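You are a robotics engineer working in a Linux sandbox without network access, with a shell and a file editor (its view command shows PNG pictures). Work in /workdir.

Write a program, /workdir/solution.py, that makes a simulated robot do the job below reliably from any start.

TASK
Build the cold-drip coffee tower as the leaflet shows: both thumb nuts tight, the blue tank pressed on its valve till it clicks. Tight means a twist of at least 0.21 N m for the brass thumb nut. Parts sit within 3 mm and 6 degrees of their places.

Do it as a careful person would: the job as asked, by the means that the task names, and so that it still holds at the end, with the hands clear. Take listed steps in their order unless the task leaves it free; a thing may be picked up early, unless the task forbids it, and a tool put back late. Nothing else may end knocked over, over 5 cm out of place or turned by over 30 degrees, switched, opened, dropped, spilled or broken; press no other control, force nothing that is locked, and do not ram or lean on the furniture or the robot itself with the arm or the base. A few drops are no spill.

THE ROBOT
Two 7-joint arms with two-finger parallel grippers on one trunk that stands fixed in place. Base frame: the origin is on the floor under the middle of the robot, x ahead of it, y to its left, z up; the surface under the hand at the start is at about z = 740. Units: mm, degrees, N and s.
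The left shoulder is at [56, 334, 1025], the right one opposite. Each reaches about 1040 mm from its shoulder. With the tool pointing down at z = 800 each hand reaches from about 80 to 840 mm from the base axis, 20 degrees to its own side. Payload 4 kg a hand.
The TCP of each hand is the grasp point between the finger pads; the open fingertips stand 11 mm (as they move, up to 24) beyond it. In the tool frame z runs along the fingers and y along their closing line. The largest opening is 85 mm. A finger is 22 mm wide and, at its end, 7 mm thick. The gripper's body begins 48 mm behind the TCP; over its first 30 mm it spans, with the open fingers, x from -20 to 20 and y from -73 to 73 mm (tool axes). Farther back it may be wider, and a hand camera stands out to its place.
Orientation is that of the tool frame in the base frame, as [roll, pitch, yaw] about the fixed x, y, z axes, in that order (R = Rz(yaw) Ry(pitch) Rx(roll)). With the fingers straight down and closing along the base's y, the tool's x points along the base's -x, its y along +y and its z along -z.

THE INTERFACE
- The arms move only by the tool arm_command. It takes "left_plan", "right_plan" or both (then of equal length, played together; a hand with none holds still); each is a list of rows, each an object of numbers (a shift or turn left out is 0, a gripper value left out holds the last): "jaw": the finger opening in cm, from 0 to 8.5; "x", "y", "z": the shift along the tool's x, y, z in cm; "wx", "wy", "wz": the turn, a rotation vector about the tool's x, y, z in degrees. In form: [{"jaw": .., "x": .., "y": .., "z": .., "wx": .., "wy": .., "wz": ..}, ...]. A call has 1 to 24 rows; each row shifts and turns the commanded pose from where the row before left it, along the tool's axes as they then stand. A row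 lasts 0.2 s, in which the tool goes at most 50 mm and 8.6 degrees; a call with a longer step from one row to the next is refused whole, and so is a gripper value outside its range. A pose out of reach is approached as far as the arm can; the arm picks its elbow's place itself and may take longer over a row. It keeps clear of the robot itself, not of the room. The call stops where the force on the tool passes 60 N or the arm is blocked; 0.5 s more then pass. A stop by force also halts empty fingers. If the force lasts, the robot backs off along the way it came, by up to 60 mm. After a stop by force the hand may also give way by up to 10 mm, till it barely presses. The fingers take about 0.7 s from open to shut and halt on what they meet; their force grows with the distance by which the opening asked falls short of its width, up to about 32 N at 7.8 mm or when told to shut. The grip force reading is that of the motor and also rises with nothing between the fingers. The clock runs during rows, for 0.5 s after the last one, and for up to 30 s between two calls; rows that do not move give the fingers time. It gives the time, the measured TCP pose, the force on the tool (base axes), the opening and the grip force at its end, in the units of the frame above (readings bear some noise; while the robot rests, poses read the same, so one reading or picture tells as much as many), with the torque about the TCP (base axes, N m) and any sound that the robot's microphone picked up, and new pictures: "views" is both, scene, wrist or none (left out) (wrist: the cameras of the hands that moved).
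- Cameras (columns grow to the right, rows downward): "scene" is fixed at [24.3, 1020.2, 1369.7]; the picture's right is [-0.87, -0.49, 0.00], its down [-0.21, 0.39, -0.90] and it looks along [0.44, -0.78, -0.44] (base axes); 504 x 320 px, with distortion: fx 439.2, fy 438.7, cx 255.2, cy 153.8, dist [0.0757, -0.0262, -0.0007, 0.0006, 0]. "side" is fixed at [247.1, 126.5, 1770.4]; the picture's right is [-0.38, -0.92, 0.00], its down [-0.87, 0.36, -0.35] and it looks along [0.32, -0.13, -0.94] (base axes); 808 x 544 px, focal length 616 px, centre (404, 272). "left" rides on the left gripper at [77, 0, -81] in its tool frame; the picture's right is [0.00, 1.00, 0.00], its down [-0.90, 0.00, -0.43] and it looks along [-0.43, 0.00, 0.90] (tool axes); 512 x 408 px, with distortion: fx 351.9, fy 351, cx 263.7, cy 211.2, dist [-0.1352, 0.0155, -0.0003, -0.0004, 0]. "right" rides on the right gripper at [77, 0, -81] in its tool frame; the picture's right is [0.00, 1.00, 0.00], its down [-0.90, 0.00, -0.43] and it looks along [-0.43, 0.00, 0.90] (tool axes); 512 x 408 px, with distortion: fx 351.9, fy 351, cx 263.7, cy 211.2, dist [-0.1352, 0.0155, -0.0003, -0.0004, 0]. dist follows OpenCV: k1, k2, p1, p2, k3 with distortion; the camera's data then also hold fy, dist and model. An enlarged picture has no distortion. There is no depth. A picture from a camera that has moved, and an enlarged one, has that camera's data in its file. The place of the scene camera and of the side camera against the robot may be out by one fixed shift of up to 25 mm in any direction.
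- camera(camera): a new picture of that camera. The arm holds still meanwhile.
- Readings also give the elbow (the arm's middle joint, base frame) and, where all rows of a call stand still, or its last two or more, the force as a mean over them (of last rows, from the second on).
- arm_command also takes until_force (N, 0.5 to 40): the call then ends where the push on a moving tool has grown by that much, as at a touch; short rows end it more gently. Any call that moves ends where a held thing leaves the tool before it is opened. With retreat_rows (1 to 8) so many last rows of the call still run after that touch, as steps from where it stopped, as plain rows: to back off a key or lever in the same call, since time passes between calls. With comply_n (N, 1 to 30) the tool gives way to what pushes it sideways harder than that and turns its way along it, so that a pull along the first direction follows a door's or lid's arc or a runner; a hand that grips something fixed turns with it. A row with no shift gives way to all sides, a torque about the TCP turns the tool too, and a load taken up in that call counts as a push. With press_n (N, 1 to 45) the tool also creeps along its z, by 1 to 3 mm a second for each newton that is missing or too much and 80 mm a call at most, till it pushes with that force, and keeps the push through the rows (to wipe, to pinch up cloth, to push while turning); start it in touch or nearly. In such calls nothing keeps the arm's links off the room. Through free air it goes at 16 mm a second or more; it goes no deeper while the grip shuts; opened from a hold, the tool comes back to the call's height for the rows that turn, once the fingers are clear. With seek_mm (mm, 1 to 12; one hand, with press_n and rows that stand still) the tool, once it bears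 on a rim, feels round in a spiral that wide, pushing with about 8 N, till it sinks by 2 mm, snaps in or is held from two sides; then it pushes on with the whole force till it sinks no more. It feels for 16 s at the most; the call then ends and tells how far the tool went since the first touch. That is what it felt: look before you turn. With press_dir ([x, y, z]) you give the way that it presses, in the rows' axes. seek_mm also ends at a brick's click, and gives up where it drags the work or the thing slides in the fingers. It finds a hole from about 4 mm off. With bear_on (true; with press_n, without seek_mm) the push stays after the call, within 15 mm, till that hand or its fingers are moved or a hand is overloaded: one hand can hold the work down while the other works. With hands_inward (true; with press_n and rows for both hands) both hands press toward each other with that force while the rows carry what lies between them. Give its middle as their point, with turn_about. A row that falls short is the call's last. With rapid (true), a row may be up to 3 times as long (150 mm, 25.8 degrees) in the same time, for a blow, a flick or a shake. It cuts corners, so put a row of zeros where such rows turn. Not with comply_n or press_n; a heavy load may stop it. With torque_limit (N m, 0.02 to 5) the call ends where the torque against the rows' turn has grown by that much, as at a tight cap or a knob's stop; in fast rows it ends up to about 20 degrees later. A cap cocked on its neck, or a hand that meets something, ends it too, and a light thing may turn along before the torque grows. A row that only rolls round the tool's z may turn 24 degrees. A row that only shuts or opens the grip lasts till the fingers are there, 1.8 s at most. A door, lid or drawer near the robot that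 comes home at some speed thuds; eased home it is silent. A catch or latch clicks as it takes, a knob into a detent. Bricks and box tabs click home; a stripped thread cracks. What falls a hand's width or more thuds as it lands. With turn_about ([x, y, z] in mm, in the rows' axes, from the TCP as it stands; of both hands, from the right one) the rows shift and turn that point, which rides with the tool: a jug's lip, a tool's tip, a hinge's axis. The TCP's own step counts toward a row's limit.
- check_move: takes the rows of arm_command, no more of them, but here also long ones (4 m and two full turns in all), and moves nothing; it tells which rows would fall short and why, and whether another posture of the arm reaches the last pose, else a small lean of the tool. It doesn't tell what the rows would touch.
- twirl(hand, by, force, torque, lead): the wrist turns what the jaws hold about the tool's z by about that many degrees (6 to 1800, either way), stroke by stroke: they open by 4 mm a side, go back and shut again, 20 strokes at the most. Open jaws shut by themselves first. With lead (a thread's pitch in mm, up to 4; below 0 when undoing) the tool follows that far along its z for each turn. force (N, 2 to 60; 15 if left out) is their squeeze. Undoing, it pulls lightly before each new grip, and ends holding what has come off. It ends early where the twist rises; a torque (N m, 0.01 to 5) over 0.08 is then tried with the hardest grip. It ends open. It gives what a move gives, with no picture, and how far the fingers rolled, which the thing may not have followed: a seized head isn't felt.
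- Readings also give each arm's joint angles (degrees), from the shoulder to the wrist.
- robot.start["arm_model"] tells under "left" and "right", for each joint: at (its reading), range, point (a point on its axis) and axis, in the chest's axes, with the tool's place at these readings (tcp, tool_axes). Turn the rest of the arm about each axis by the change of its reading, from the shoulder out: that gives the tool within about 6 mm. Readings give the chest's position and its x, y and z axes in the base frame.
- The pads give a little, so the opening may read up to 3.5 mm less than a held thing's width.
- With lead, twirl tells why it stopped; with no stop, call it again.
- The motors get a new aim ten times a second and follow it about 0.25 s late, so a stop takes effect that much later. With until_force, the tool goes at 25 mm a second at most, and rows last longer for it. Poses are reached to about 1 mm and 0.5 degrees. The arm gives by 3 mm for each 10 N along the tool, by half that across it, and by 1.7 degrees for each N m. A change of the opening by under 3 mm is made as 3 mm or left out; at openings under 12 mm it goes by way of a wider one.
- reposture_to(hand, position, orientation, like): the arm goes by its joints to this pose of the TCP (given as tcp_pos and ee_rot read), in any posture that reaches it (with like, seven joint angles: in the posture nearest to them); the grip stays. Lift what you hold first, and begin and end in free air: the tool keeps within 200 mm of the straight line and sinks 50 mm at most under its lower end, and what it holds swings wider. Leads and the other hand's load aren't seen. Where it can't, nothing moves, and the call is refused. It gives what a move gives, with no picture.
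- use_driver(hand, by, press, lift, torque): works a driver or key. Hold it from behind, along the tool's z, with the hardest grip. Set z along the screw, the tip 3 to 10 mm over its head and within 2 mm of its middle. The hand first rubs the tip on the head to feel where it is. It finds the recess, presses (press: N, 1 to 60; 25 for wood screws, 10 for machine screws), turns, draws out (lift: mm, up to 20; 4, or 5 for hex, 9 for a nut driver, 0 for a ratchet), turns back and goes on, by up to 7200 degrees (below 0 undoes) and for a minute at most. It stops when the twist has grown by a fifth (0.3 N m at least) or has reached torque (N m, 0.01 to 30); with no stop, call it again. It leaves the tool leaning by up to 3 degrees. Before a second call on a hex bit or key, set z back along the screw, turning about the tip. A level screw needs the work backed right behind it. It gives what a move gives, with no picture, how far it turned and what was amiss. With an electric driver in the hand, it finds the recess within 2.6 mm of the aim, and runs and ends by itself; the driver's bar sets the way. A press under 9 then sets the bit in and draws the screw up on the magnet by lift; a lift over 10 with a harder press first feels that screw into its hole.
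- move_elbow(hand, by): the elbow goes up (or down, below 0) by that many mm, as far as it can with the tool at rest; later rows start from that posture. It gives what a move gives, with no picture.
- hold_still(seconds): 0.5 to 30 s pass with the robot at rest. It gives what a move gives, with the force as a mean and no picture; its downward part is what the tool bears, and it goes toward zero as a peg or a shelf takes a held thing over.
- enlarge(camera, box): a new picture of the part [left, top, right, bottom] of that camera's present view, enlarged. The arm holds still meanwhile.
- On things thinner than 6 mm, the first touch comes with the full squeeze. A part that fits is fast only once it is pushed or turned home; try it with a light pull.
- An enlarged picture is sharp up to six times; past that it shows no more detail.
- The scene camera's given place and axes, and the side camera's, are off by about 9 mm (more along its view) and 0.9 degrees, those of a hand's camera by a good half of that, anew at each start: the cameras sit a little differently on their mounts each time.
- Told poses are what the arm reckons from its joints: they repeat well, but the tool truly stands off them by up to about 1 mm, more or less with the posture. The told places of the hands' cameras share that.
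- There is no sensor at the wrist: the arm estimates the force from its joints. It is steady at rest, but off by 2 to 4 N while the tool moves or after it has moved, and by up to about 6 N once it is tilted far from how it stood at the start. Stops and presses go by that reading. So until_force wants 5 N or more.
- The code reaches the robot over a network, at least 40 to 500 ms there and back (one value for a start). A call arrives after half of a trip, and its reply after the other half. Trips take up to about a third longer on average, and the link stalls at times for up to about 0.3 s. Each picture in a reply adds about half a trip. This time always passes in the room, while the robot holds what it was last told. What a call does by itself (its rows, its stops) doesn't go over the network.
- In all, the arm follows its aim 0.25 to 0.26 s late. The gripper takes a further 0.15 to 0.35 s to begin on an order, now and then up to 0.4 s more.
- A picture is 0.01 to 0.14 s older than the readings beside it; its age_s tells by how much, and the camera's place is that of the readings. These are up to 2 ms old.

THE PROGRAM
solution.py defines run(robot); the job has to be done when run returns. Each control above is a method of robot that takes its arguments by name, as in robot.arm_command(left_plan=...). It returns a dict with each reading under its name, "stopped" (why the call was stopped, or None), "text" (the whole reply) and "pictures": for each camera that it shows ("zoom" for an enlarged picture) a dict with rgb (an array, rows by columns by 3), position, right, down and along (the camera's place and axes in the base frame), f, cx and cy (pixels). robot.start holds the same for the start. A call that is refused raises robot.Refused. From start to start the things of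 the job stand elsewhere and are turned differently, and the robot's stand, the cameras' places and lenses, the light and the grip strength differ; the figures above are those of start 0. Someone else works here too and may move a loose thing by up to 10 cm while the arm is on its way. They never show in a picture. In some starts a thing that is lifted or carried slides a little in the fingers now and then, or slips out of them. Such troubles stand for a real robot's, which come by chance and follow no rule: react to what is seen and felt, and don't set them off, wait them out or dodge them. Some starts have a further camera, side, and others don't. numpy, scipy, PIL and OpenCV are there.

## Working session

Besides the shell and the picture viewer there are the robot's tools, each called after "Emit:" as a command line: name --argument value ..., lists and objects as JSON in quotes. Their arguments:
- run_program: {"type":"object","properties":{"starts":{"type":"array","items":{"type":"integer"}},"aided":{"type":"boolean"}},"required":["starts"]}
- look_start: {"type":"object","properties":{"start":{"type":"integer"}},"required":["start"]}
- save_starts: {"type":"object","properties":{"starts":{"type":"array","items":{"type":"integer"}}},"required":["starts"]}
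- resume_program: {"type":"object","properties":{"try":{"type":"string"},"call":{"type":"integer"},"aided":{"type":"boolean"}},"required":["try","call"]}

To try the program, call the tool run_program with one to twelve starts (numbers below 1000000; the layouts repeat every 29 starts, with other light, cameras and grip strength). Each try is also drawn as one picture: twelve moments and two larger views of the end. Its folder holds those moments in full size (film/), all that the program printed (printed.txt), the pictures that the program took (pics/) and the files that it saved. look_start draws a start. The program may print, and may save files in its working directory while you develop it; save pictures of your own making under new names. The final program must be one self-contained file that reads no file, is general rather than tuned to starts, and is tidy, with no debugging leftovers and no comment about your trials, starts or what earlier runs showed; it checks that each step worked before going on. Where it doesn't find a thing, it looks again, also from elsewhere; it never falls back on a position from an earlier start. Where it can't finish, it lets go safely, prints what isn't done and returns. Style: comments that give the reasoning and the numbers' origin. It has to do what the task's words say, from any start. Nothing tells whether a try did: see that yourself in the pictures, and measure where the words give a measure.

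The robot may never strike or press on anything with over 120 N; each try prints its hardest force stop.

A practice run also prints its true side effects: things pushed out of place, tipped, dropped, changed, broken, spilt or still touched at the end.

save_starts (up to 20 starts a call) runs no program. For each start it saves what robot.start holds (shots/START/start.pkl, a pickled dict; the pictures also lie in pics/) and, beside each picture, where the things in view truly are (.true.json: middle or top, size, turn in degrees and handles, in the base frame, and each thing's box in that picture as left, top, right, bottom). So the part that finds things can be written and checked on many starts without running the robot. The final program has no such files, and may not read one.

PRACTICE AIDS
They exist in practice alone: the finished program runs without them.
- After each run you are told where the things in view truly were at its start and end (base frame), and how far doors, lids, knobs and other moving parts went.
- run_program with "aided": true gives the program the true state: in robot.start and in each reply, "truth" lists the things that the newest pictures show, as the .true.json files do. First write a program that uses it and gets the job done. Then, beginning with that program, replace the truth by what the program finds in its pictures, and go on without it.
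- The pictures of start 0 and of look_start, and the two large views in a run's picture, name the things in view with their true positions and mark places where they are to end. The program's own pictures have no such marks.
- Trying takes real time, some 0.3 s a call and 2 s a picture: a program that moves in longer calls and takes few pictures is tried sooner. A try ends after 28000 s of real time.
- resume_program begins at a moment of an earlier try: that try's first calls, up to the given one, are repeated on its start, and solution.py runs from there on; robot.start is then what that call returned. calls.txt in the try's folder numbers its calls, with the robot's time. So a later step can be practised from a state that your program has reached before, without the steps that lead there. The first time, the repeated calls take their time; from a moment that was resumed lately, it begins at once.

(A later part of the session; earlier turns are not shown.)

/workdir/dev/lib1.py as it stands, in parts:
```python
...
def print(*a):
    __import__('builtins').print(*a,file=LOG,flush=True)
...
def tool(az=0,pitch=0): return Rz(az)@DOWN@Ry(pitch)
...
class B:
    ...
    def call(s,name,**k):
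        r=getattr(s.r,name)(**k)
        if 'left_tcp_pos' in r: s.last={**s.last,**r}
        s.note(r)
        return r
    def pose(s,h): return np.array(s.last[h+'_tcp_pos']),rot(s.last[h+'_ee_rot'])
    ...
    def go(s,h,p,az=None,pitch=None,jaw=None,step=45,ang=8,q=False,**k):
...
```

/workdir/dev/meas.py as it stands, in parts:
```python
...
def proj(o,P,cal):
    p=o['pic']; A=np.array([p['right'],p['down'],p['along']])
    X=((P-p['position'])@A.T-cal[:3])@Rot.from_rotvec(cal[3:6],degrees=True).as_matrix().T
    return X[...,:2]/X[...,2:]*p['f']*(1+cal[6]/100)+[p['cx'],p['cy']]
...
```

View /workdir/start0/pics/000_side.png

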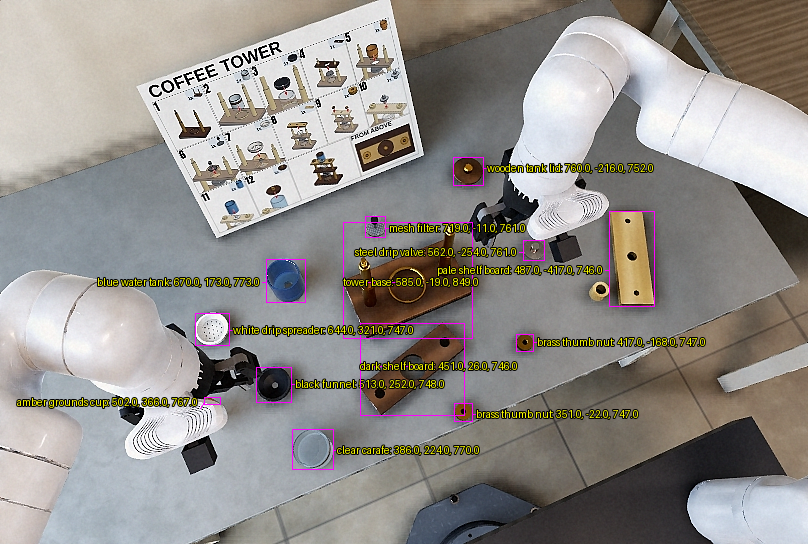

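View /workdir/start0/pics/000_scene.png

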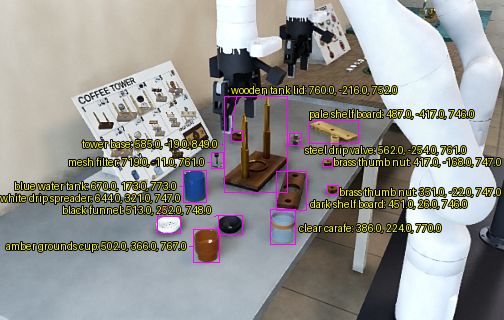

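```bash
cd /workdir; python3 - <<'E'
import pickle,json,numpy as np
st=pickle.load(open('shots/3/start.pkl','rb'))
print([k for k in st])
for h in ('left','right'):
    m=st['arm_model'][h]
    if isinstance(m,dict):
        for k,v in m.items():
            if isinstance(v,list) and isinstance(v[0],dict):
                for j in v: print(h,k,j)
            else: print(h,k,v)
print({k:v for k,v in st.items() if k not in('arm_model','pictures','text')})
for s in range(20):
    st=pickle.load(open(f'shots/{s}/start.pkl','rb')); print(s,st['chest position'],st['chest axes'][0],st['left_tcp_pos'],st['right_tcp_pos'],st['left_ee_rot'],st['right_ee_rot'], {k:(round(v['f'],1),v['rgb'].shape) for k,v in st['pictures'].items() if k in('left','right')})
E
ls runs/009_start9; cat runs/009_start9/calls.txt | head -20
```

```text
['stopped', 'text', 'time', 'left_tcp_pos', 'left_ee_rot', 'left_contact_force', 'left_moment', 'left_width', 'left_finger_force', 'left_joint angles', 'left_elbow', 'right_tcp_pos', 'right_ee_rot', 'right_contact_force', 'right_moment', 'right_width', 'right_finger_force', 'right_joint angles', 'right_elbow', 'chest position', 'chest axes', 'pictures', 'arm_model']
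left at [-13.71, 19.69, -33.12, 86.1, 10.8, 77.29, 159.8]
left range [[-175.0, 175.0], [-126.0, 126.0], [-175.0, 175.0], [2.0, 145.0], [-175.0, 175.0], [-117.0, 117.0], [-175.0, 175.0]]
left point [[60.0, 330.0, -128.4], [58.7, 335.2, 0.0], [126.1, 358.2, 198.1], [193.0, 369.1, 397.3], [382.0, 292.7, 353.2], [478.9, 256.8, 330.1], [479.2, 256.3, 162.7]]
left axis [[0.0, 0.0, -1.0], [-0.2371, 0.9715, 0.0], [0.3274, 0.0799, 0.9415], [0.3013, 0.9356, -0.1842], [0.9158, -0.3377, -0.2176], [0.3457, 0.9383, -0.0013], [0.002, -0.0021, -1.0]]
left slides [False, False, False, False, False, False, False]
left tcp [479.5, 256.0, 20.6]
left tool_axes [[-1.0, 0.0005, -0.002], [0.0005, 1.0, -0.0021], [0.002, -0.0021, -1.0]]
right at [3.32, 21.8, -37.53, 81.06, 13.27, 81.5, 139.15]
right range [[-175.0, 175.0], [-126.0, 126.0], [-175.0, 175.0], [2.0, 145.0], [-175.0, 175.0], [-117.0, 117.0], [-175.0, 175.0]]
right point [[60.0, -330.0, -128.4], [60.3, -335.4, 0.0], [138.7, -337.2, 195.3], [212.8, -327.9, 392.1], [365.0, -188.3, 363.0], [444.2, -119.7, 347.5], [444.3, -119.6, 180.0]]
right axis [[0.0, 0.0, 1.0], [-0.0579, 0.9983, 0.0], [-0.3707, -0.0215, -0.9285], [-0.6106, 0.759, 0.2262], [-0.749, -0.6462, 0.1466], [-0.6534, 0.7571, -0.0009], [-0.0015, -0.0002, 1.0]]
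right slides [False, False, False, False, False, False, False]
right tcp [444.6, -119.6, 38.0]
right tool_axes [[-1.0, 0.0009, -0.0015], [0.0009, 1.0, 0.0002], [0.0015, 0.0002, -1.0]]
{'stopped': None, 'time': 0.0, 'left_tcp_pos': [479.2, 256.0, 1045.3], 'left_ee_rot': [-179.9, 0.1, 180.0], 'left_contact_force': [0.0, 0.0, 0.0], 'left_moment': [0.0, 0.0, 0.0], 'left_width': 85.3, 'left_finger_force': 0.0, 'left_joint angles': [-13.7, 19.7, -33.1, 86.1, 10.8, 77.3, 159.8], 'left_elbow': [193.0, 368.9, 1422.0], 'right_tcp_pos': [444.5, -119.3, 1062.8], 'right_ee_rot': [-180.0, 0.1, -180.0], 'right_contact_force': [0.0, 0.0, 0.0], 'right_moment': [0.0, 0.0, 0.0], 'right_width': 85.3, 'right_finger_force': 0.0, 'right_joint angles': [3.3, 21.8, -37.5, 81.1, 13.3, 81.5, 139.2], 'right_elbow': [213.0, -328.0, 1417.0], 'chest position': [0.1, 0.0, 1024.7], 'chest axes': [[1.0, 0.0004, 0.0], [-0.0004, 1.0, 0.0], [0.0, 0.0, 1.0]]}
0 [0.1, -0.1, 1025.0] [1.0, 0.0004, 0.0] [458.1, 292.4, 1046.3] [521.3, -153.5, 1030.7] [179.9, 0.0, -179.9] [-180.0, 0.0, -180.0] {'right': (351.9, (408, 512, 3)), 'left': (351.9, (408, 512, 3))}
1 [0.2, -0.1, 1024.9] [1.0, 0.0004, 0.0] [442.2, 126.2, 1084.7] [450.8, -303.6, 1054.6] [-180.0, 0.0, 180.0] [180.0, 0.0, 180.0] {'right': (351.9, (408, 512, 3)), 'left': (351.9, (408, 512, 3))}
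2 [-0.1, -0.0, 1024.7] [1.0, 0.0004, 0.0] [488.6, 237.7, 1063.3] [417.0, -193.5, 1073.2] [-180.0, 0.0, -179.9] [179.9, 0.0, -180.0] {'right': (351.9, (408, 512, 3)), 'left': (351.9, (408, 512, 3))}
3 [0.1, 0.0, 1024.7] [1.0, 0.0004, 0.0] [479.2, 256.0, 1045.3] [444.5, -119.3, 1062.8] [-179.9, 0.1, 180.0] [-180.0, 0.1, -180.0] {'right': (351.9, (408, 512, 3)), 'left': (351.9, (408, 512, 3))}
4 [-0.2, -0.0, 1024.7] [1.0, 0.0004, 0.0] [478.4, 258.1, 1076.7] [411.3, -205.6, 1091.7] [-180.0, 0.0, -179.9] [179.9, 0.0, 180.0] {'right': (351.9, (408, 512, 3)), 'left': (351.9, (408, 512, 3))}
5 [-0.1, -0.2, 1024.8] [1.0, 0.0004, 0.0] [451.7, 86.8, 1027.5] [448.7, -305.4, 1041.7] [180.0, 0.0, -179.9] [-180.0, 0.0, -179.8] {'right': (351.9, (408, 512, 3)), 'left': (351.9, (408, 512, 3))}
6 [-0.0, 0.0, 1024.8] [1.0, 0.0, 0.0] [492.5, 231.4, 1028.6] [496.5, -220.7, 1017.6] [-179.9, 0.1, -179.8] [179.9, 0.0, -180.0] {'right': (351.9, (408, 512, 3)), 'left': (351.9, (408, 512, 3))}
7 [0.1, -0.1, 1024.8] [1.0, 0.0004, 0.0] [373.6, 44.7, 1038.2] [396.2, -233.9, 1107.6] [-180.0, 0.0, -179.9] [180.0, 0.1, -179.9] {'right': (351.9, (408, 512, 3)), 'left': (351.9, (408, 512, 3))}
8 [0.1, -0.0, 1024.8] [1.0, 0.0004, 0.0] [465.7, 279.9, 1009.2] [524.1, -142.4, 1036.3] [180.0, 0.0, -180.0] [179.9, 0.0, -179.9] {'right': (351.9, (408, 512, 3)), 'left': (351.9, (408, 512, 3))}
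9 [0.0, -0.1, 1024.8] [1.0, 0.0004, 0.0] [441.5, 130.2, 1099.4] [458.0, -292.5, 1090.8] [180.0, 0.0, -179.8] [-180.0, 0.1, 180.0] {'right': (351.9, (408, 512, 3)), 'left': (351.9, (408, 512, 3))}
10 [0.0, 0.1, 1024.7] [1.0, 0.0004, 0.0] [485.3, 244.6, 1018.4] [426.2, -172.8, 1063.3] [180.0, 0.0, -179.9] [180.0, 0.1, -179.9] {'right': (351.9, (408, 512, 3)), 'left': (351.9, (408, 512, 3))}
11 [-0.0, -0.0, 1024.7] [1.0, 0.0004, 0.0] [450.6, 94.4, 1058.8] [483.5, -248.4, 1066.2] [-180.0, 0.0, -179.9] [-180.0, 0.1, -180.0] {'right': (351.9, (408, 512, 3)), 'left': (351.9, (408, 512, 3))}
12 [-0.1, 0.1, 1024.9] [1.0, 0.0, 0.0] [404.7, 218.2, 1103.3] [438.4, -138.1, 1090.1] [-179.9, 0.1, 180.0] [-180.0, 0.0, -180.0] {'right': (351.9, (408, 512, 3)), 'left': (351.9, (408, 512, 3))}
13 [-0.2, -0.0, 1025.1] [1.0, 0.0004, 0.0] [503.1, 205.3, 1012.3] [413.0, -202.5, 1106.4] [180.0, 0.0, -180.0] [180.0, 0.0, 180.0] {'right': (351.9, (408, 512, 3)), 'left': (351.9, (408, 512, 3))}
14 [-0.1, 0.2, 1024.9] [1.0, 0.0, 0.0] [422.9, 179.2, 1102.2] [432.3, -156.5, 1066.1] [-179.9, -0.2, -179.9] [-180.0, 0.1, -180.0] {'right': (351.9, (408, 512, 3)), 'left': (351.9, (408, 512, 3))}
15 [-0.1, -0.2, 1024.6] [1.0, 0.0004, 0.0] [452.7, 84.0, 1044.0] [461.7, -286.3, 1035.0] [180.0, 0.1, 179.9] [-180.0, 0.0, 180.0] {'right': (351.9, (408, 512, 3)), 'left': (351.9, (408, 512, 3))}
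16 [-0.0, 0.0, 1024.9] [1.0, 0.0, 0.0] [494.2, 367.7, 1000.1] [447.8, -101.9, 1065.1] [-180.0, 0.0, 179.9] [-180.0, 0.0, -180.0] {'right': (351.9, (408, 512, 3)), 'left': (351.9, (408, 512, 3))}
17 [-0.0, -0.0, 1024.8] [1.0, 0.0, 0.0] [486.7, 242.4, 1073.9] [444.0, -121.5, 1101.2] [179.9, 0.1, 179.9] [180.0, 0.2, -180.0] {'right': (351.9, (408, 512, 3)), 'left': (351.9, (408, 512, 3))}
18 [-0.0, 0.2, 1024.8] [1.0, 0.0004, 0.0] [492.2, 230.2, 1033.1] [488.3, -239.1, 1072.5] [-180.0, 0.1, -180.0] [180.0, 0.1, -180.0] {'right': (351.9, (408, 512, 3)), 'left': (351.9, (408, 512, 3))}
19 [-0.2, -0.1, 1024.8] [1.0, 0.0004, 0.0] [473.8, 266.0, 1016.2] [486.2, -243.5, 1072.5] [-180.0, 0.0, -179.9] [-180.0, 0.1, -180.0] {'right': (351.9, (408, 512, 3)), 'left': (351.9, (408, 512, 3))}
calls.txt
film
film.png
log.txt
out.pkl
pics
printed.txt
solution.py
1 3.2 s arm_command
2 8.0 s reposture_to
3 12.7 s arm_command
4 13.0 s enlarge
5 15.8 s arm_command
6 16.1 s enlarge
7 19.4 s arm_command
8 22.4 s arm_command
9 27.9 s arm_command
10 28.1 s enlarge
11 33.7 s arm_command
12 34.0 s enlarge
13 35.5 s arm_command
14 36.9 s arm_command
15 38.2 s arm_command
16 39.6 s arm_command
17 41.5 s arm_command
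18 43.1 s arm_command
19 43.4 s camera
20 45.3 s arm_command
```

```bash
cd /workdir; cat > dev/e7.py <<'E'
def run(robot):
    b=B(robot); out=[]
    for h,s in (('left',1),('right',-1)):
        p,R=b.pose(h); b.go(h,[400,s*400,1130],q=1)
    for h,s in (('left',1),('right',-1)):
        r=b.call('reposture_to',hand=h,position=[400,s*430,1100],orientation=Rot.from_matrix(tool(0,25.5)).as_euler('xyz',degrees=True).tolist(),like=[-25,20,-15,100,0,40,0]); b.cmd[h]=b.pose(h)
        print(h,r[h+'_joint angles'])
        for x,y in ((430,400),(730,400),(730,130),(430,130)):
            r=b.go(h,[x,s*y,1080],0,25.5)
            r=b.call('camera',camera=h); o=dict(cam=h,pic=r['pictures'][h],pose=b.pose(h),truth=r['truth'])
            r=b.call('enlarge',camera=h,box=[0,0,512,408]); o['zoom']=r['pictures']['zoom']
            out.append(o)
        b.go(h,[330,s*480,1100],0,0)
    pickle.dump(dict(views=out,T=b.T),open('out.pkl','wb'))
E
cat dev/lib1.py dev/e7.py > solution.py
```

```text
(no output)
```

Emit:
run_program --starts '[5,14]' --aided true

```text
start 5: the program ran to its end; ended at 52 s after 30 calls; force stops 0; side effects: none; picture: runs/010_start5/film.png
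truly, at the start (base frame, mm): tower base middle [729.0, -75.0, 849.0], turned 180.0 degrees; clear carafe middle [838.0, 141.0, 770.0], turned -10.0 degrees; black funnel middle [541.0, 9.0, 748.0], turned 120.0 degrees; dark shelf board middle [695.0, 179.0, 746.0], turned -22.0 degrees; amber grounds cup middle [526.0, 236.0, 767.0], turned -177.0 degrees; mesh filter middle [472.0, 130.0, 761.0], turned -81.0 degrees; white drip spreader middle [634.0, 69.0, 747.0], turned -78.0 degrees; pale shelf board middle [802.0, -294.0, 746.0], turned -96.0 degrees; steel drip valve middle [527.0, -234.0, 761.0], turned 20.0 degrees; wooden tank lid middle [691.0, -353.0, 752.0], turned 132.0 degrees; brass thumb nut middle [594.0, -123.0, 747.0], turned 96.0 degrees; brass thumb nut middle [587.0, -366.0, 747.0], turned -19.0 degrees; blue water tank middle [707.0, -580.0, 773.0], turned -176.0 degrees
truly, at the end (base frame, mm): tower base middle [729.0, -75.0, 849.0], turned 180.0 degrees; clear carafe middle [838.0, 141.0, 770.0], turned -10.0 degrees; black funnel middle [541.0, 9.0, 748.0], turned 120.0 degrees; dark shelf board middle [695.0, 179.0, 746.0], turned -22.0 degrees; amber grounds cup middle [526.0, 236.0, 767.0], turned -177.0 degrees; mesh filter middle [472.0, 130.0, 761.0], turned -81.0 degrees; white drip spreader middle [634.0, 69.0, 747.0], turned -78.0 degrees; pale shelf board middle [802.0, -294.0, 746.0], turned -96.0 degrees; steel drip valve middle [527.0, -234.0, 761.0], turned 20.0 degrees; wooden tank lid middle [691.0, -353.0, 752.0], turned 132.0 degrees; brass thumb nut middle [594.0, -123.0, 747.0], turned 96.0 degrees; brass thumb nut middle [587.0, -366.0, 747.0], turned -19.0 degrees; blue water tank middle [707.0, -580.0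, 773.0], turned -176.0 degrees

start 14: the program ran to its end; ended at 52 s after 30 calls; force stops 0; side effects: none; picture: runs/010_start14/film.png
truly, at the start (base frame, mm): tower base middle [633.0, -43.0, 849.0], turned -101.0 degrees; clear carafe middle [771.0, -125.0, 770.0], turned 162.0 degrees; black funnel middle [497.0, 9.0, 748.0], turned -87.0 degrees; dark shelf board middle [546.0, 189.0, 746.0], turned 122.0 degrees; amber grounds cup middle [765.0, 60.0, 767.0], turned -157.0 degrees; mesh filter middle [930.0, 144.0, 761.0], turned -95.0 degrees; white drip spreader middle [702.0, 240.0, 747.0], turned -154.0 degrees; pale shelf board middle [643.0, -286.0, 746.0], turned -89.0 degrees; steel drip valve middle [731.0, -423.0, 761.0], turned 162.0 degrees; wooden tank lid middle [553.0, -207.0, 752.0], turned -138.0 degrees; brass thumb nut middle [409.0, -104.0, 747.0], turned 167.0 degrees; brass thumb nut middle [444.0, -287.0, 747.0], turned -128.0 degrees; blue water tank middle [755.0, -284.0, 773.0], turned 109.0 degrees
truly, at the end (base frame, mm): tower base middle [633.0, -43.0, 849.0], turned -101.0 degrees; clear carafe middle [771.0, -125.0, 770.0], turned 162.0 degrees; black funnel middle [497.0, 9.0, 748.0], turned -87.0 degrees; dark shelf board middle [546.0, 189.0, 746.0], turned 122.0 degrees; amber grounds cup middle [765.0, 60.0, 767.0], turned -157.0 degrees; mesh filter middle [930.0, 144.0, 761.0], turned -95.0 degrees; white drip spreader middle [702.0, 240.0, 747.0], turned -154.0 degrees; pale shelf board middle [643.0, -286.0, 746.0], turned -89.0 degrees; steel drip valve middle [731.0, -423.0, 761.0], turned 162.0 degrees; wooden tank lid middle [553.0, -207.0, 752.0], turned -138.0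 degrees; brass thumb nut middle [409.0, -104.0, 747.0], turned 167.0 degrees; brass thumb nut middle [444.0, -287.0, 747.0], turned -128.0 degrees; blue water tank middle [755.0, -284.0, 773.0], turned 109.0 degrees
```

```bash
cd /workdir; cat runs/010_start5/log.txt | cut -c1-200; cat mont.py; python3 - <<'E'
import pickle,numpy as np,cv2
for s in (5,14):
    V=pickle.load(open(f'runs/010_start{s}/out.pkl','rb'))['views']
    ims=[v['zoom']['rgb'][...,::-1] for v in V]
    cv2.imwrite(f'pics/a{s}.png',np.vstack([np.hstack([ims[i] for i in (1,2,6,5)]),np.hstack([ims[i] for i in (0,3,7,4)])]))
    print(V[0]['zoom']['f'],V[0]['zoom']['position'])
E
```

```text
left [-28.5, -10.7, -1.8, 111.4, -13.8, 57.1, 32.1]
left go [ 430.  400. 1080.] err [ 0.6 -0.2 -0.5] [ 0.18 -0.3   0.29] F [-2.3, 0.4, -2.2] t 14.7 w 85.1 [-26.2, -7.7, -8.3, 113.0, -11.0, 50.3, 22.7] []
left go [ 730.  400. 1080.] err [0.5 0.9 0.6] [ 0.18 -0.1   0.29] F [-2.8, -0.4, -1.0] t 18.1 w 85.1 [-12.1, 33.2, -9.2, 60.4, 3.3, 61.2, 4.3] []
left go [ 730.  130. 1080.] err [1.8 1.  0. ] [ 0.27 -0.3   0.53] F [-2.5, 0.6, -0.2] t 21.1 w 85.1 [19.0, 38.2, -3.4, 51.4, 12.7, 66.8, -24.2] []
left go [ 430.  130. 1080.] err [ 1.   0.2 -0.3] [ 0.09 -0.4   0.34] F [-1.5, -0.6, -0.6] t 24.5 w 85.1 [33.3, 1.3, -7.1, 104.9, 20.5, 55.5, -49.6] []
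left go [ 330.  480. 1100.] err [-0.4 -0.2 -0.1] [-0.2 -0.2 -0. ] F [-1.9, -0.6, -1.7] t 28.2 w 85.1 [6.1, -1.8, 34.7, 98.1, 0.8, 83.3, 28.6] []
right [-27.2, -10.9, -0.6, 111.6, -13.7, 56.8, 31.8]
right go [ 430. -400. 1080.] err [ 0.3 -1.  -0.4] [-0.36 -0.    0.03] F [1.2, 1.5, 0.8] t 37.4 w 85.1 [-25.0, -7.5, -7.1, 112.7, -10.6, 50.7, 22.8] []
right go [ 730. -400. 1080.] err [-0.4  0.4 -1.5] [-0.18  0.2   0.01] F [1.3, 1.7, 0.8] t 41.3 w 85.1 [-11.5, 33.2, -8.1, 60.7, 2.4, 61.1, 5.1] []
right go [ 730. -130. 1080.] err [-0.1 -0.8 -3.2] [-0.45  0.2  -0.21] F [1.7, 2.8, 0.1] t 44.5 w 85.1 [19.4, 38.2, -2.5, 51.6, 11.8, 67.0, -23.5] []
right go [ 430. -130. 1080.] err [ 0.9 -0.5 -2.1] [-0.27  0.2  -0.03] F [0.9, 2.6, 1.2] t 48.5 w 85.1 [33.9, 1.5, -6.1, 104.7, 19.9, 55.7, -48.7] []
right go [ 330. -480. 1100.] err [ 0.5 -0.2  0.2] [ 0.1  0.1 -0.1] F [-0.7, 0.4, 1.1] t 52.3 w 85.1 [5.9, -1.5, 34.6, 97.8, 0.8, 83.6, 28.5] []
import sys, pickle, numpy as np, cv2
def montage(ims, cols, out, scale=1.0):
    h=max(i.shape[0] for i in ims); w=max(i.shape[1] for i in ims)
    rows=(len(ims)+cols-1)//cols
    M=np.zeros((rows*h,cols*w,3),np.uint8)
    for k,i in enumerate(ims):
        M[(k//cols)*h:(k//cols)*h+i.shape[0],(k%cols)*w:(k%cols)*w+i.shape[1]]=i
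    if scale!=1: M=cv2.resize(M,None,fx=scale,fy=scale,interpolation=cv2.INTER_AREA)
    cv2.imwrite(out,M[:,:,::-1])
if __name__=='__main__':
    for cam in ['scene','side','left','right']:
        ims=[]
        for s in range(20):
            st=pickle.load(open(f'shots/{s}/start.pkl','rb'))
            if cam in st['pictures']:
                im=st['pictures'][cam]['rgb'].copy()
                cv2.putText(im,str(s),(5,25),0,0.8,(255,0,0),2)
                ims.append(im)
        print(cam,len(ims),[i.shape for i in ims])
        montage(ims,4,f'pics/m_{cam}.png',0.6 if cam=='side' else 0.9)
302.6 [ 463.3  399.8 1187.5]
302.6 [ 464.3  401.2 1188.4]
```

View /workdir/pics/a5.png

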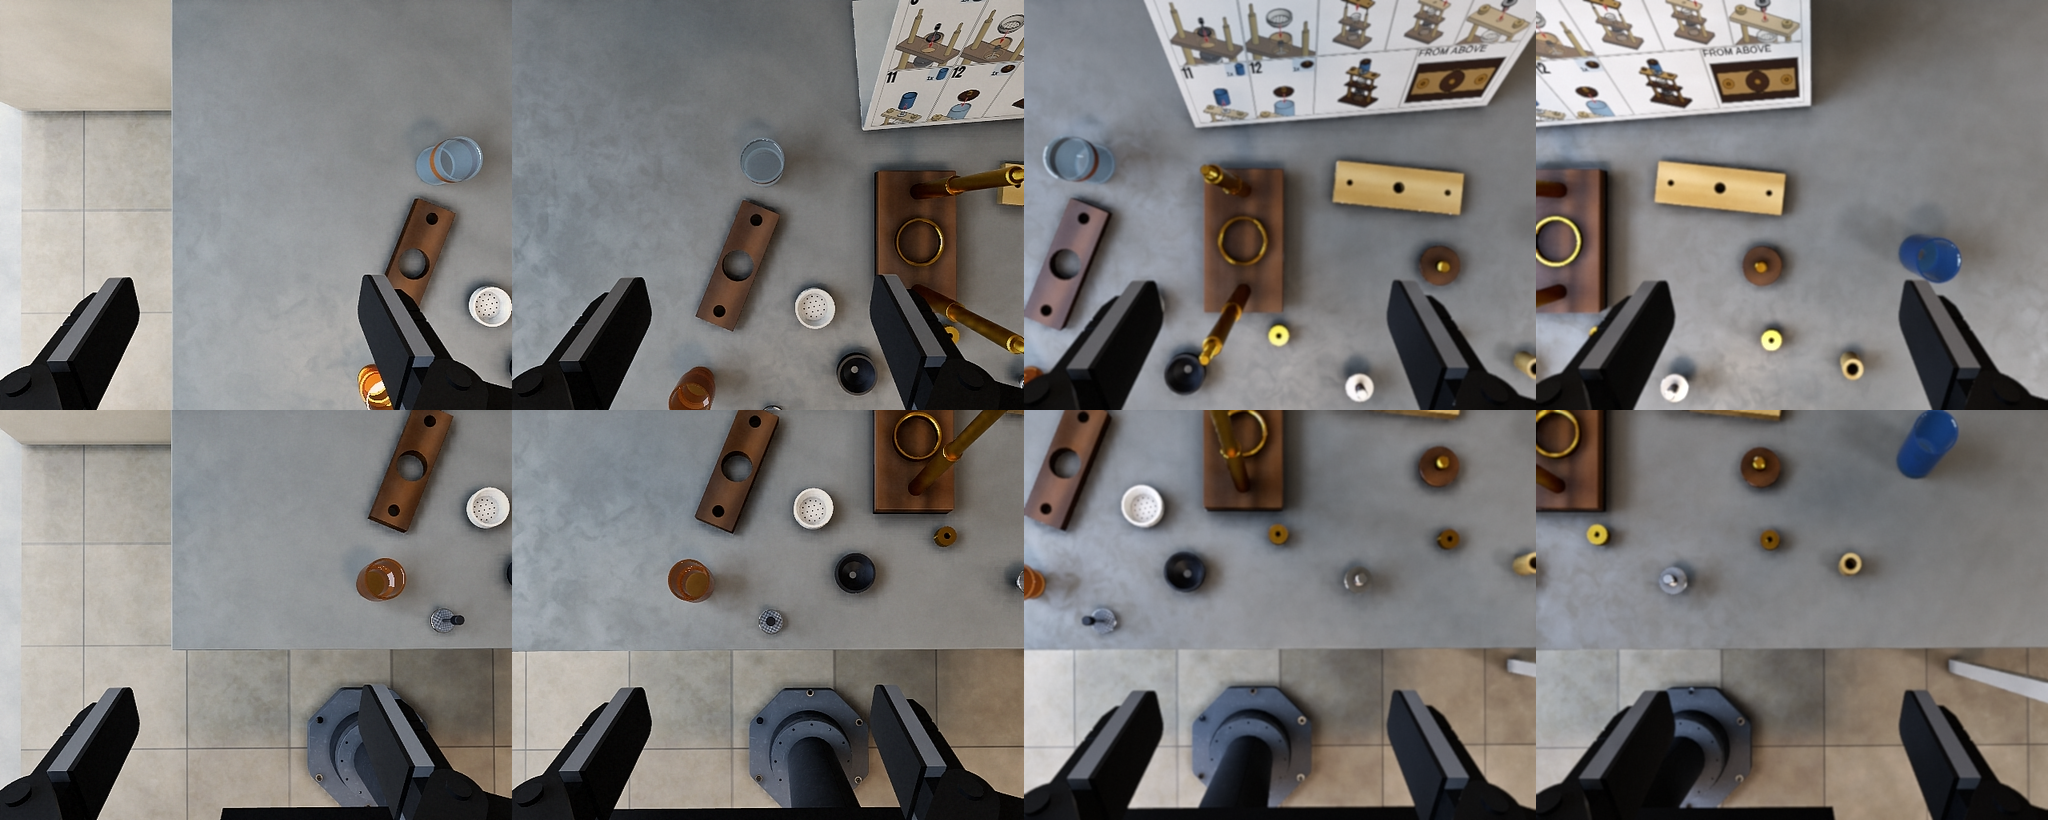

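View /workdir/pics/a14.png

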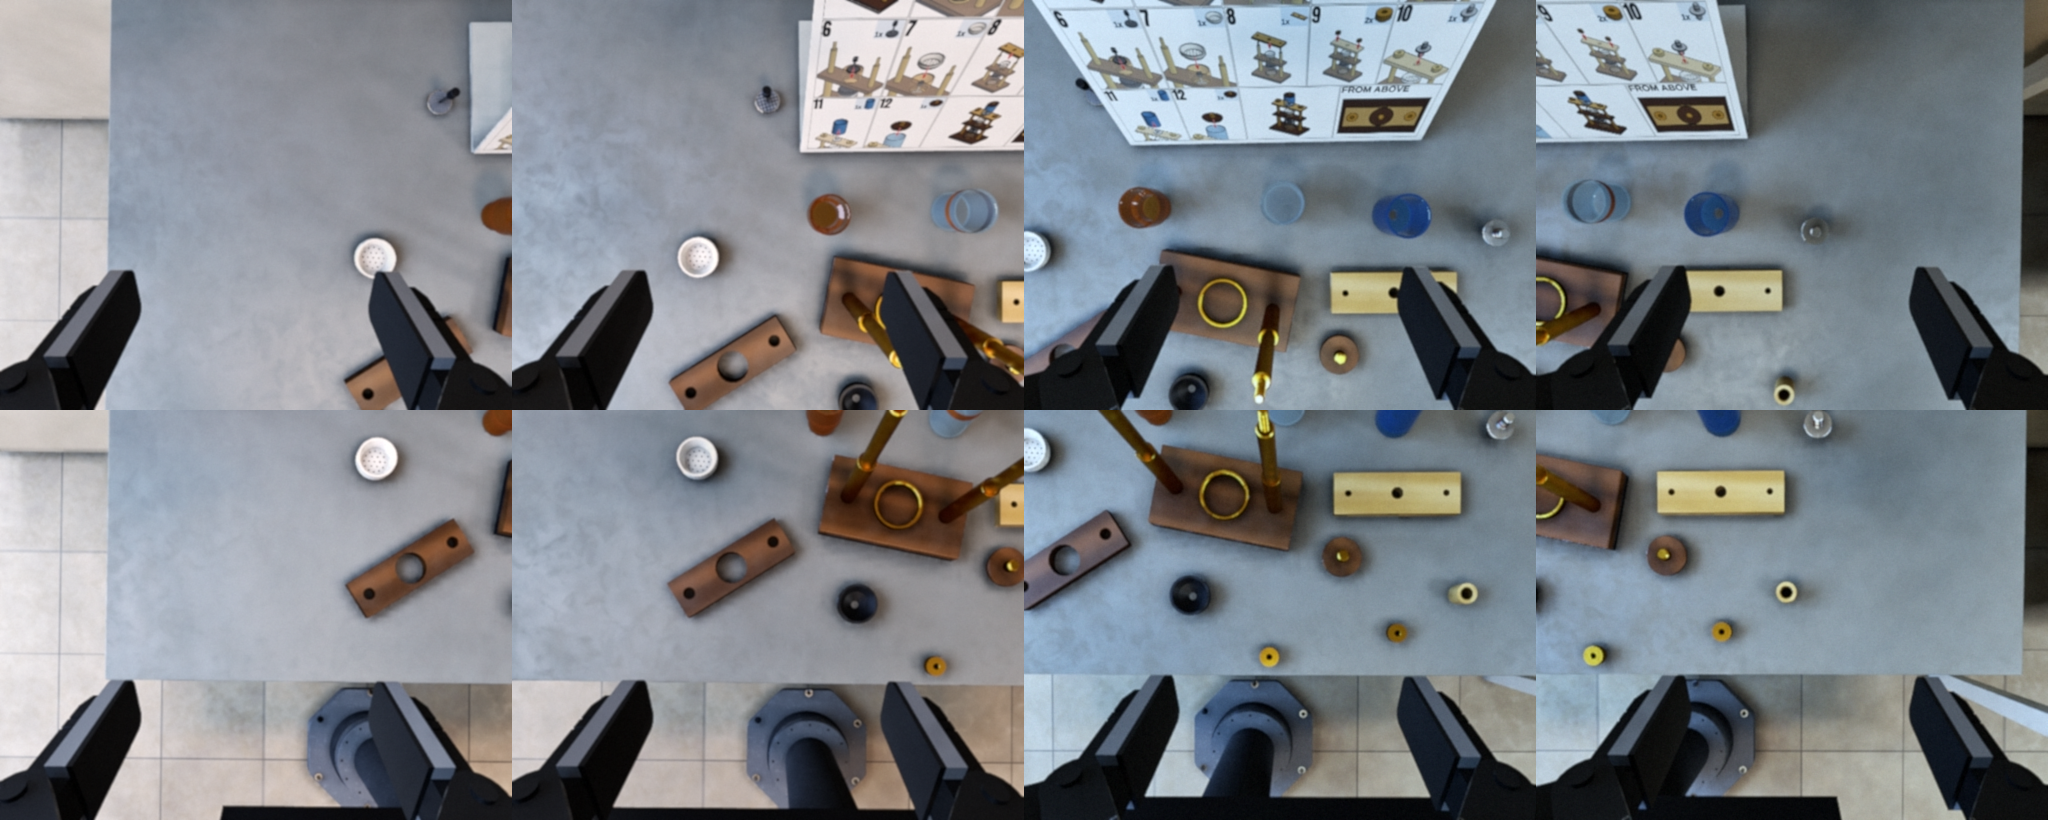

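```bash
cd /workdir; cat > dev/meas3.py <<'E'
from meas import *
from scipy.ndimage import maximum_filter
x,names=pickle.load(open('/workdir/dev/cal7.pkl','rb'))
def field(rgb,k=2.0,s0=0.8,s1=3.0):
    im=cv2.GaussianBlur(rgb.astype(np.float32),(0,0),s0)
    gx=cv2.Scharr(im,-1,1,0)/32; gy=cv2.Scharr(im,-1,0,1)/32
    xx,yy,xy=(gx*gx).sum(2),(gy*gy).sum(2),(gx*gy).sum(2)
    e=xx+yy
    n=cv2.GaussianBlur(e,(0,0),s1)+k*np.median(e)+0.5
    return np.dstack([(xx-yy)/n,2*xy/n])
if __name__=='__main__':
  ims=[]
  for i,n in enumerate(names):
    c=x[12+2*i:14+2*i]; rs=np.arange(0.5,32,0.125); zs=np.arange(-2,70,0.25)
    A={s:np.zeros((len(zs),len(rs))) for s in 'nf'}; cnt=0
    for k,o in enumerate(out):
        if o['tag']!=n or k==78: continue
        cal=np.r_[x[:6] if o['cam']=='left' else x[6:12],0]; F=field(o['pic']['rgb']); cnt+=1
        if cnt==1: ims.append(np.clip(np.hypot(F[...,0],F[...,1])*110,0,255).astype(np.uint8))
        e=np.array(o['pic']['position'])[:2]-c; near=np.cos(th)*e[0]+np.sin(th)*e[1]>0
        for j,z in enumerate(zs):
            P=np.stack([c[0]+rs[:,None]*np.cos(th),c[1]+rs[:,None]*np.sin(th),740+z+0*rs[:,None]*th],-1)
            q=proj(o,P,cal).astype(np.float32); t=np.roll(q,1,1)-np.roll(q,-1,1); t/=np.linalg.norm(t,axis=2,keepdims=True)
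            f=cv2.remap(F,q[...,0],q[...,1],1)
            g=f[...,0]*(t[...,1]**2-t[...,0]**2)-f[...,1]*2*t[...,0]*t[...,1]
            A['n'][j]+=g[:,near].mean(1); A['f'][j]+=g[:,~near].mean(1)
    A['o']=np.minimum(A['n'],A['f'])
    print(n,cnt)
    for s in 'onf':
        Acc=A[s]/cnt
        pk=np.argwhere((Acc==maximum_filter(Acc,(9,7)))&(Acc>0.45)); pk=sorted(pk,key=lambda p:-Acc[tuple(p)])[:7]
        print('  ',s,' '.join(f'({rs[p[1]]:.1f},{zs[p[0]]:.1f}):{Acc[tuple(p)]:.2f}' for p in pk))
  cv2.imwrite('/workdir/pics/a.png',cv2.resize(np.vstack([np.hstack(ims[:5]),np.hstack(ims[5:])]),None,fx=.7,fy=.7,interpolation=cv2.INTER_AREA))
E
cd dev; python3 meas3.py
```

```text
funnel 7
   o (5.1,-0.5):1.84 (25.5,16.2):1.65 (29.1,16.0):1.49 (18.4,8.0):0.99 (29.8,8.5):0.66 (29.9,11.2):0.65 (27.0,20.5):0.63
   n (5.0,-0.8):1.98 (25.8,16.8):1.72 (29.1,16.0):1.49 (29.4,8.5):1.33 (18.6,8.8):1.03 (29.5,1.8):0.74 (25.8,7.5):0.69
   f (29.5,15.5):1.91 (5.2,-0.8):1.85 (25.9,15.5):1.77 (18.6,7.5):1.34 (24.8,19.8):0.89 (30.4,7.5):0.82 (23.8,26.0):0.78
cup 5
   o (27.6,54.8):1.38 (24.6,27.0):1.17 (24.6,53.5):1.12 (25.4,54.8):0.82 (19.1,21.5):0.66 (18.9,3.0):0.61 (27.1,59.0):0.59
   n (27.6,55.0):1.93 (22.5,0.5):1.40 (24.8,27.5):1.34 (27.9,22.2):1.34 (24.6,54.2):1.24 (25.2,54.5):1.22 (28.0,27.8):0.94
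   f (24.9,26.0):1.51 (28.0,54.0):1.49 (19.1,21.5):1.48 (24.9,53.2):1.41 (18.9,3.5):0.92 (25.5,54.5):0.83 (24.1,58.0):0.81
spreader 7
   o (1.0,3.5):1.80 (28.8,15.0):1.71 (25.6,14.8):1.52 (20.4,6.2):1.48 (29.4,8.0):0.95 (19.6,4.0):0.86 (29.2,10.8):0.74
   n (28.8,6.8):1.92 (1.0,3.5):1.89 (25.6,15.2):1.76 (28.8,15.0):1.71 (20.4,6.2):1.67 (25.9,-1.0):0.87 (26.0,8.0):0.74
   f (29.0,14.2):2.21 (1.1,3.5):1.90 (25.9,14.2):1.57 (20.1,7.0):1.57 (20.0,3.2):1.09 (20.6,2.8):1.07 (29.5,7.8):1.03
carafe 5
   o (29.5,40.0):1.49 (29.5,50.2):1.42 (29.4,52.0):1.13 (26.1,59.8):1.10 (29.4,41.8):1.03 (29.2,60.8):1.00 (29.0,2.8):0.99
   n (29.5,40.2):1.58 (29.4,50.5):1.57 (29.8,3.8):1.55 (26.9,61.0):1.35 (29.1,-0.2):1.29 (29.2,61.0):1.26 (29.2,63.2):1.24
   f (29.8,50.0):1.68 (29.9,39.5):1.65 (29.5,60.2):1.20 (26.4,59.2):1.17 (29.2,52.2):1.16 (29.2,42.0):1.10 (28.9,3.0):1.03
tank 7
   o (28.5,66.2):1.83 (25.6,65.5):1.37 (26.4,66.5):1.05 (7.4,12.2):0.81 (27.8,0.2):0.75 (25.5,12.2):0.69 (27.0,68.8):0.59
   n (28.5,1.2):2.15 (28.5,66.2):1.83 (25.5,65.5):1.58 (26.2,66.5):1.11 (28.6,12.5):1.05 (7.4,12.2):0.81 (25.4,12.0):0.71
   f (28.6,66.5):2.41 (25.6,65.5):1.37 (7.6,12.0):1.29 (26.5,66.2):1.07 (25.8,12.0):1.01 (7.6,1.5):0.94 (29.4,62.0):0.90
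nut0 7
   o (4.4,13.8):1.60 (13.8,14.5):1.57
   n (4.5,14.2):2.24 (13.6,14.2):1.58 (13.6,4.2):1.08 (13.5,0.8):0.67 (0.9,6.5):0.61 (3.8,4.5):0.48
   f (13.8,14.5):1.62 (4.4,13.8):1.60 (2.2,36.5):0.72 (0.9,20.8):0.52 (3.5,24.0):0.46
lid 7
   o (28.5,11.5):1.59 (6.0,24.5):1.57 (8.1,22.5):1.49 (27.6,13.2):1.22 (29.0,8.8):0.64 (1.8,8.8):0.56
   n (8.0,22.2):2.43 (28.5,11.5):1.61 (27.5,12.5):1.59 (6.0,24.5):1.57 (8.0,12.5):1.35 (28.4,14.8):1.14 (28.5,7.8):1.11
   f (28.6,11.5):1.88 (6.0,24.8):1.86 (8.1,22.5):1.49 (27.5,13.5):1.23 (8.2,20.2):1.06 (0.8,3.8):0.62 (3.2,30.2):0.60
valve 5
   o (18.9,26.5):1.29 (6.8,41.5):1.03 (6.1,42.8):0.95 (7.4,41.5):0.94 (19.4,23.5):0.57
   n (18.5,25.5):1.59 (6.6,31.8):1.38 (7.2,33.5):1.23 (6.6,41.0):1.17 (5.2,42.2):1.12 (5.1,30.0):1.04 (6.2,43.0):0.97
   f (6.4,42.2):1.34 (18.9,26.5):1.29 (7.5,41.2):0.98 (2.1,23.2):0.64 (1.2,33.8):0.55 (0.9,25.8):0.54 (3.1,45.2):0.48
filter 7
   o (6.5,40.0):1.12 (5.9,42.5):1.10 (18.4,1.8):0.82 (5.6,41.0):0.75 (19.0,0.2):0.60 (19.9,4.0):0.51 (20.5,3.0):0.50
   n (6.2,29.2):1.65 (5.5,41.5):1.51 (18.4,2.2):1.51 (6.5,40.0):1.14 (16.9,-2.0):0.98 (18.4,-2.0):0.94 (3.1,36.5):0.94
   f (6.8,40.5):1.80 (18.4,1.8):0.82 (0.6,52.2):0.63 (1.8,50.2):0.63 (0.9,28.8):0.56 (19.9,4.0):0.51 (20.5,3.0):0.50
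pale 7
   o (8.5,12.2):3.07
   n (8.5,12.0):3.26 (3.6,35.0):0.46
   f (8.5,12.2):3.07 (3.4,17.2):0.57 (29.4,12.2):0.51 (6.0,35.8):0.45
```

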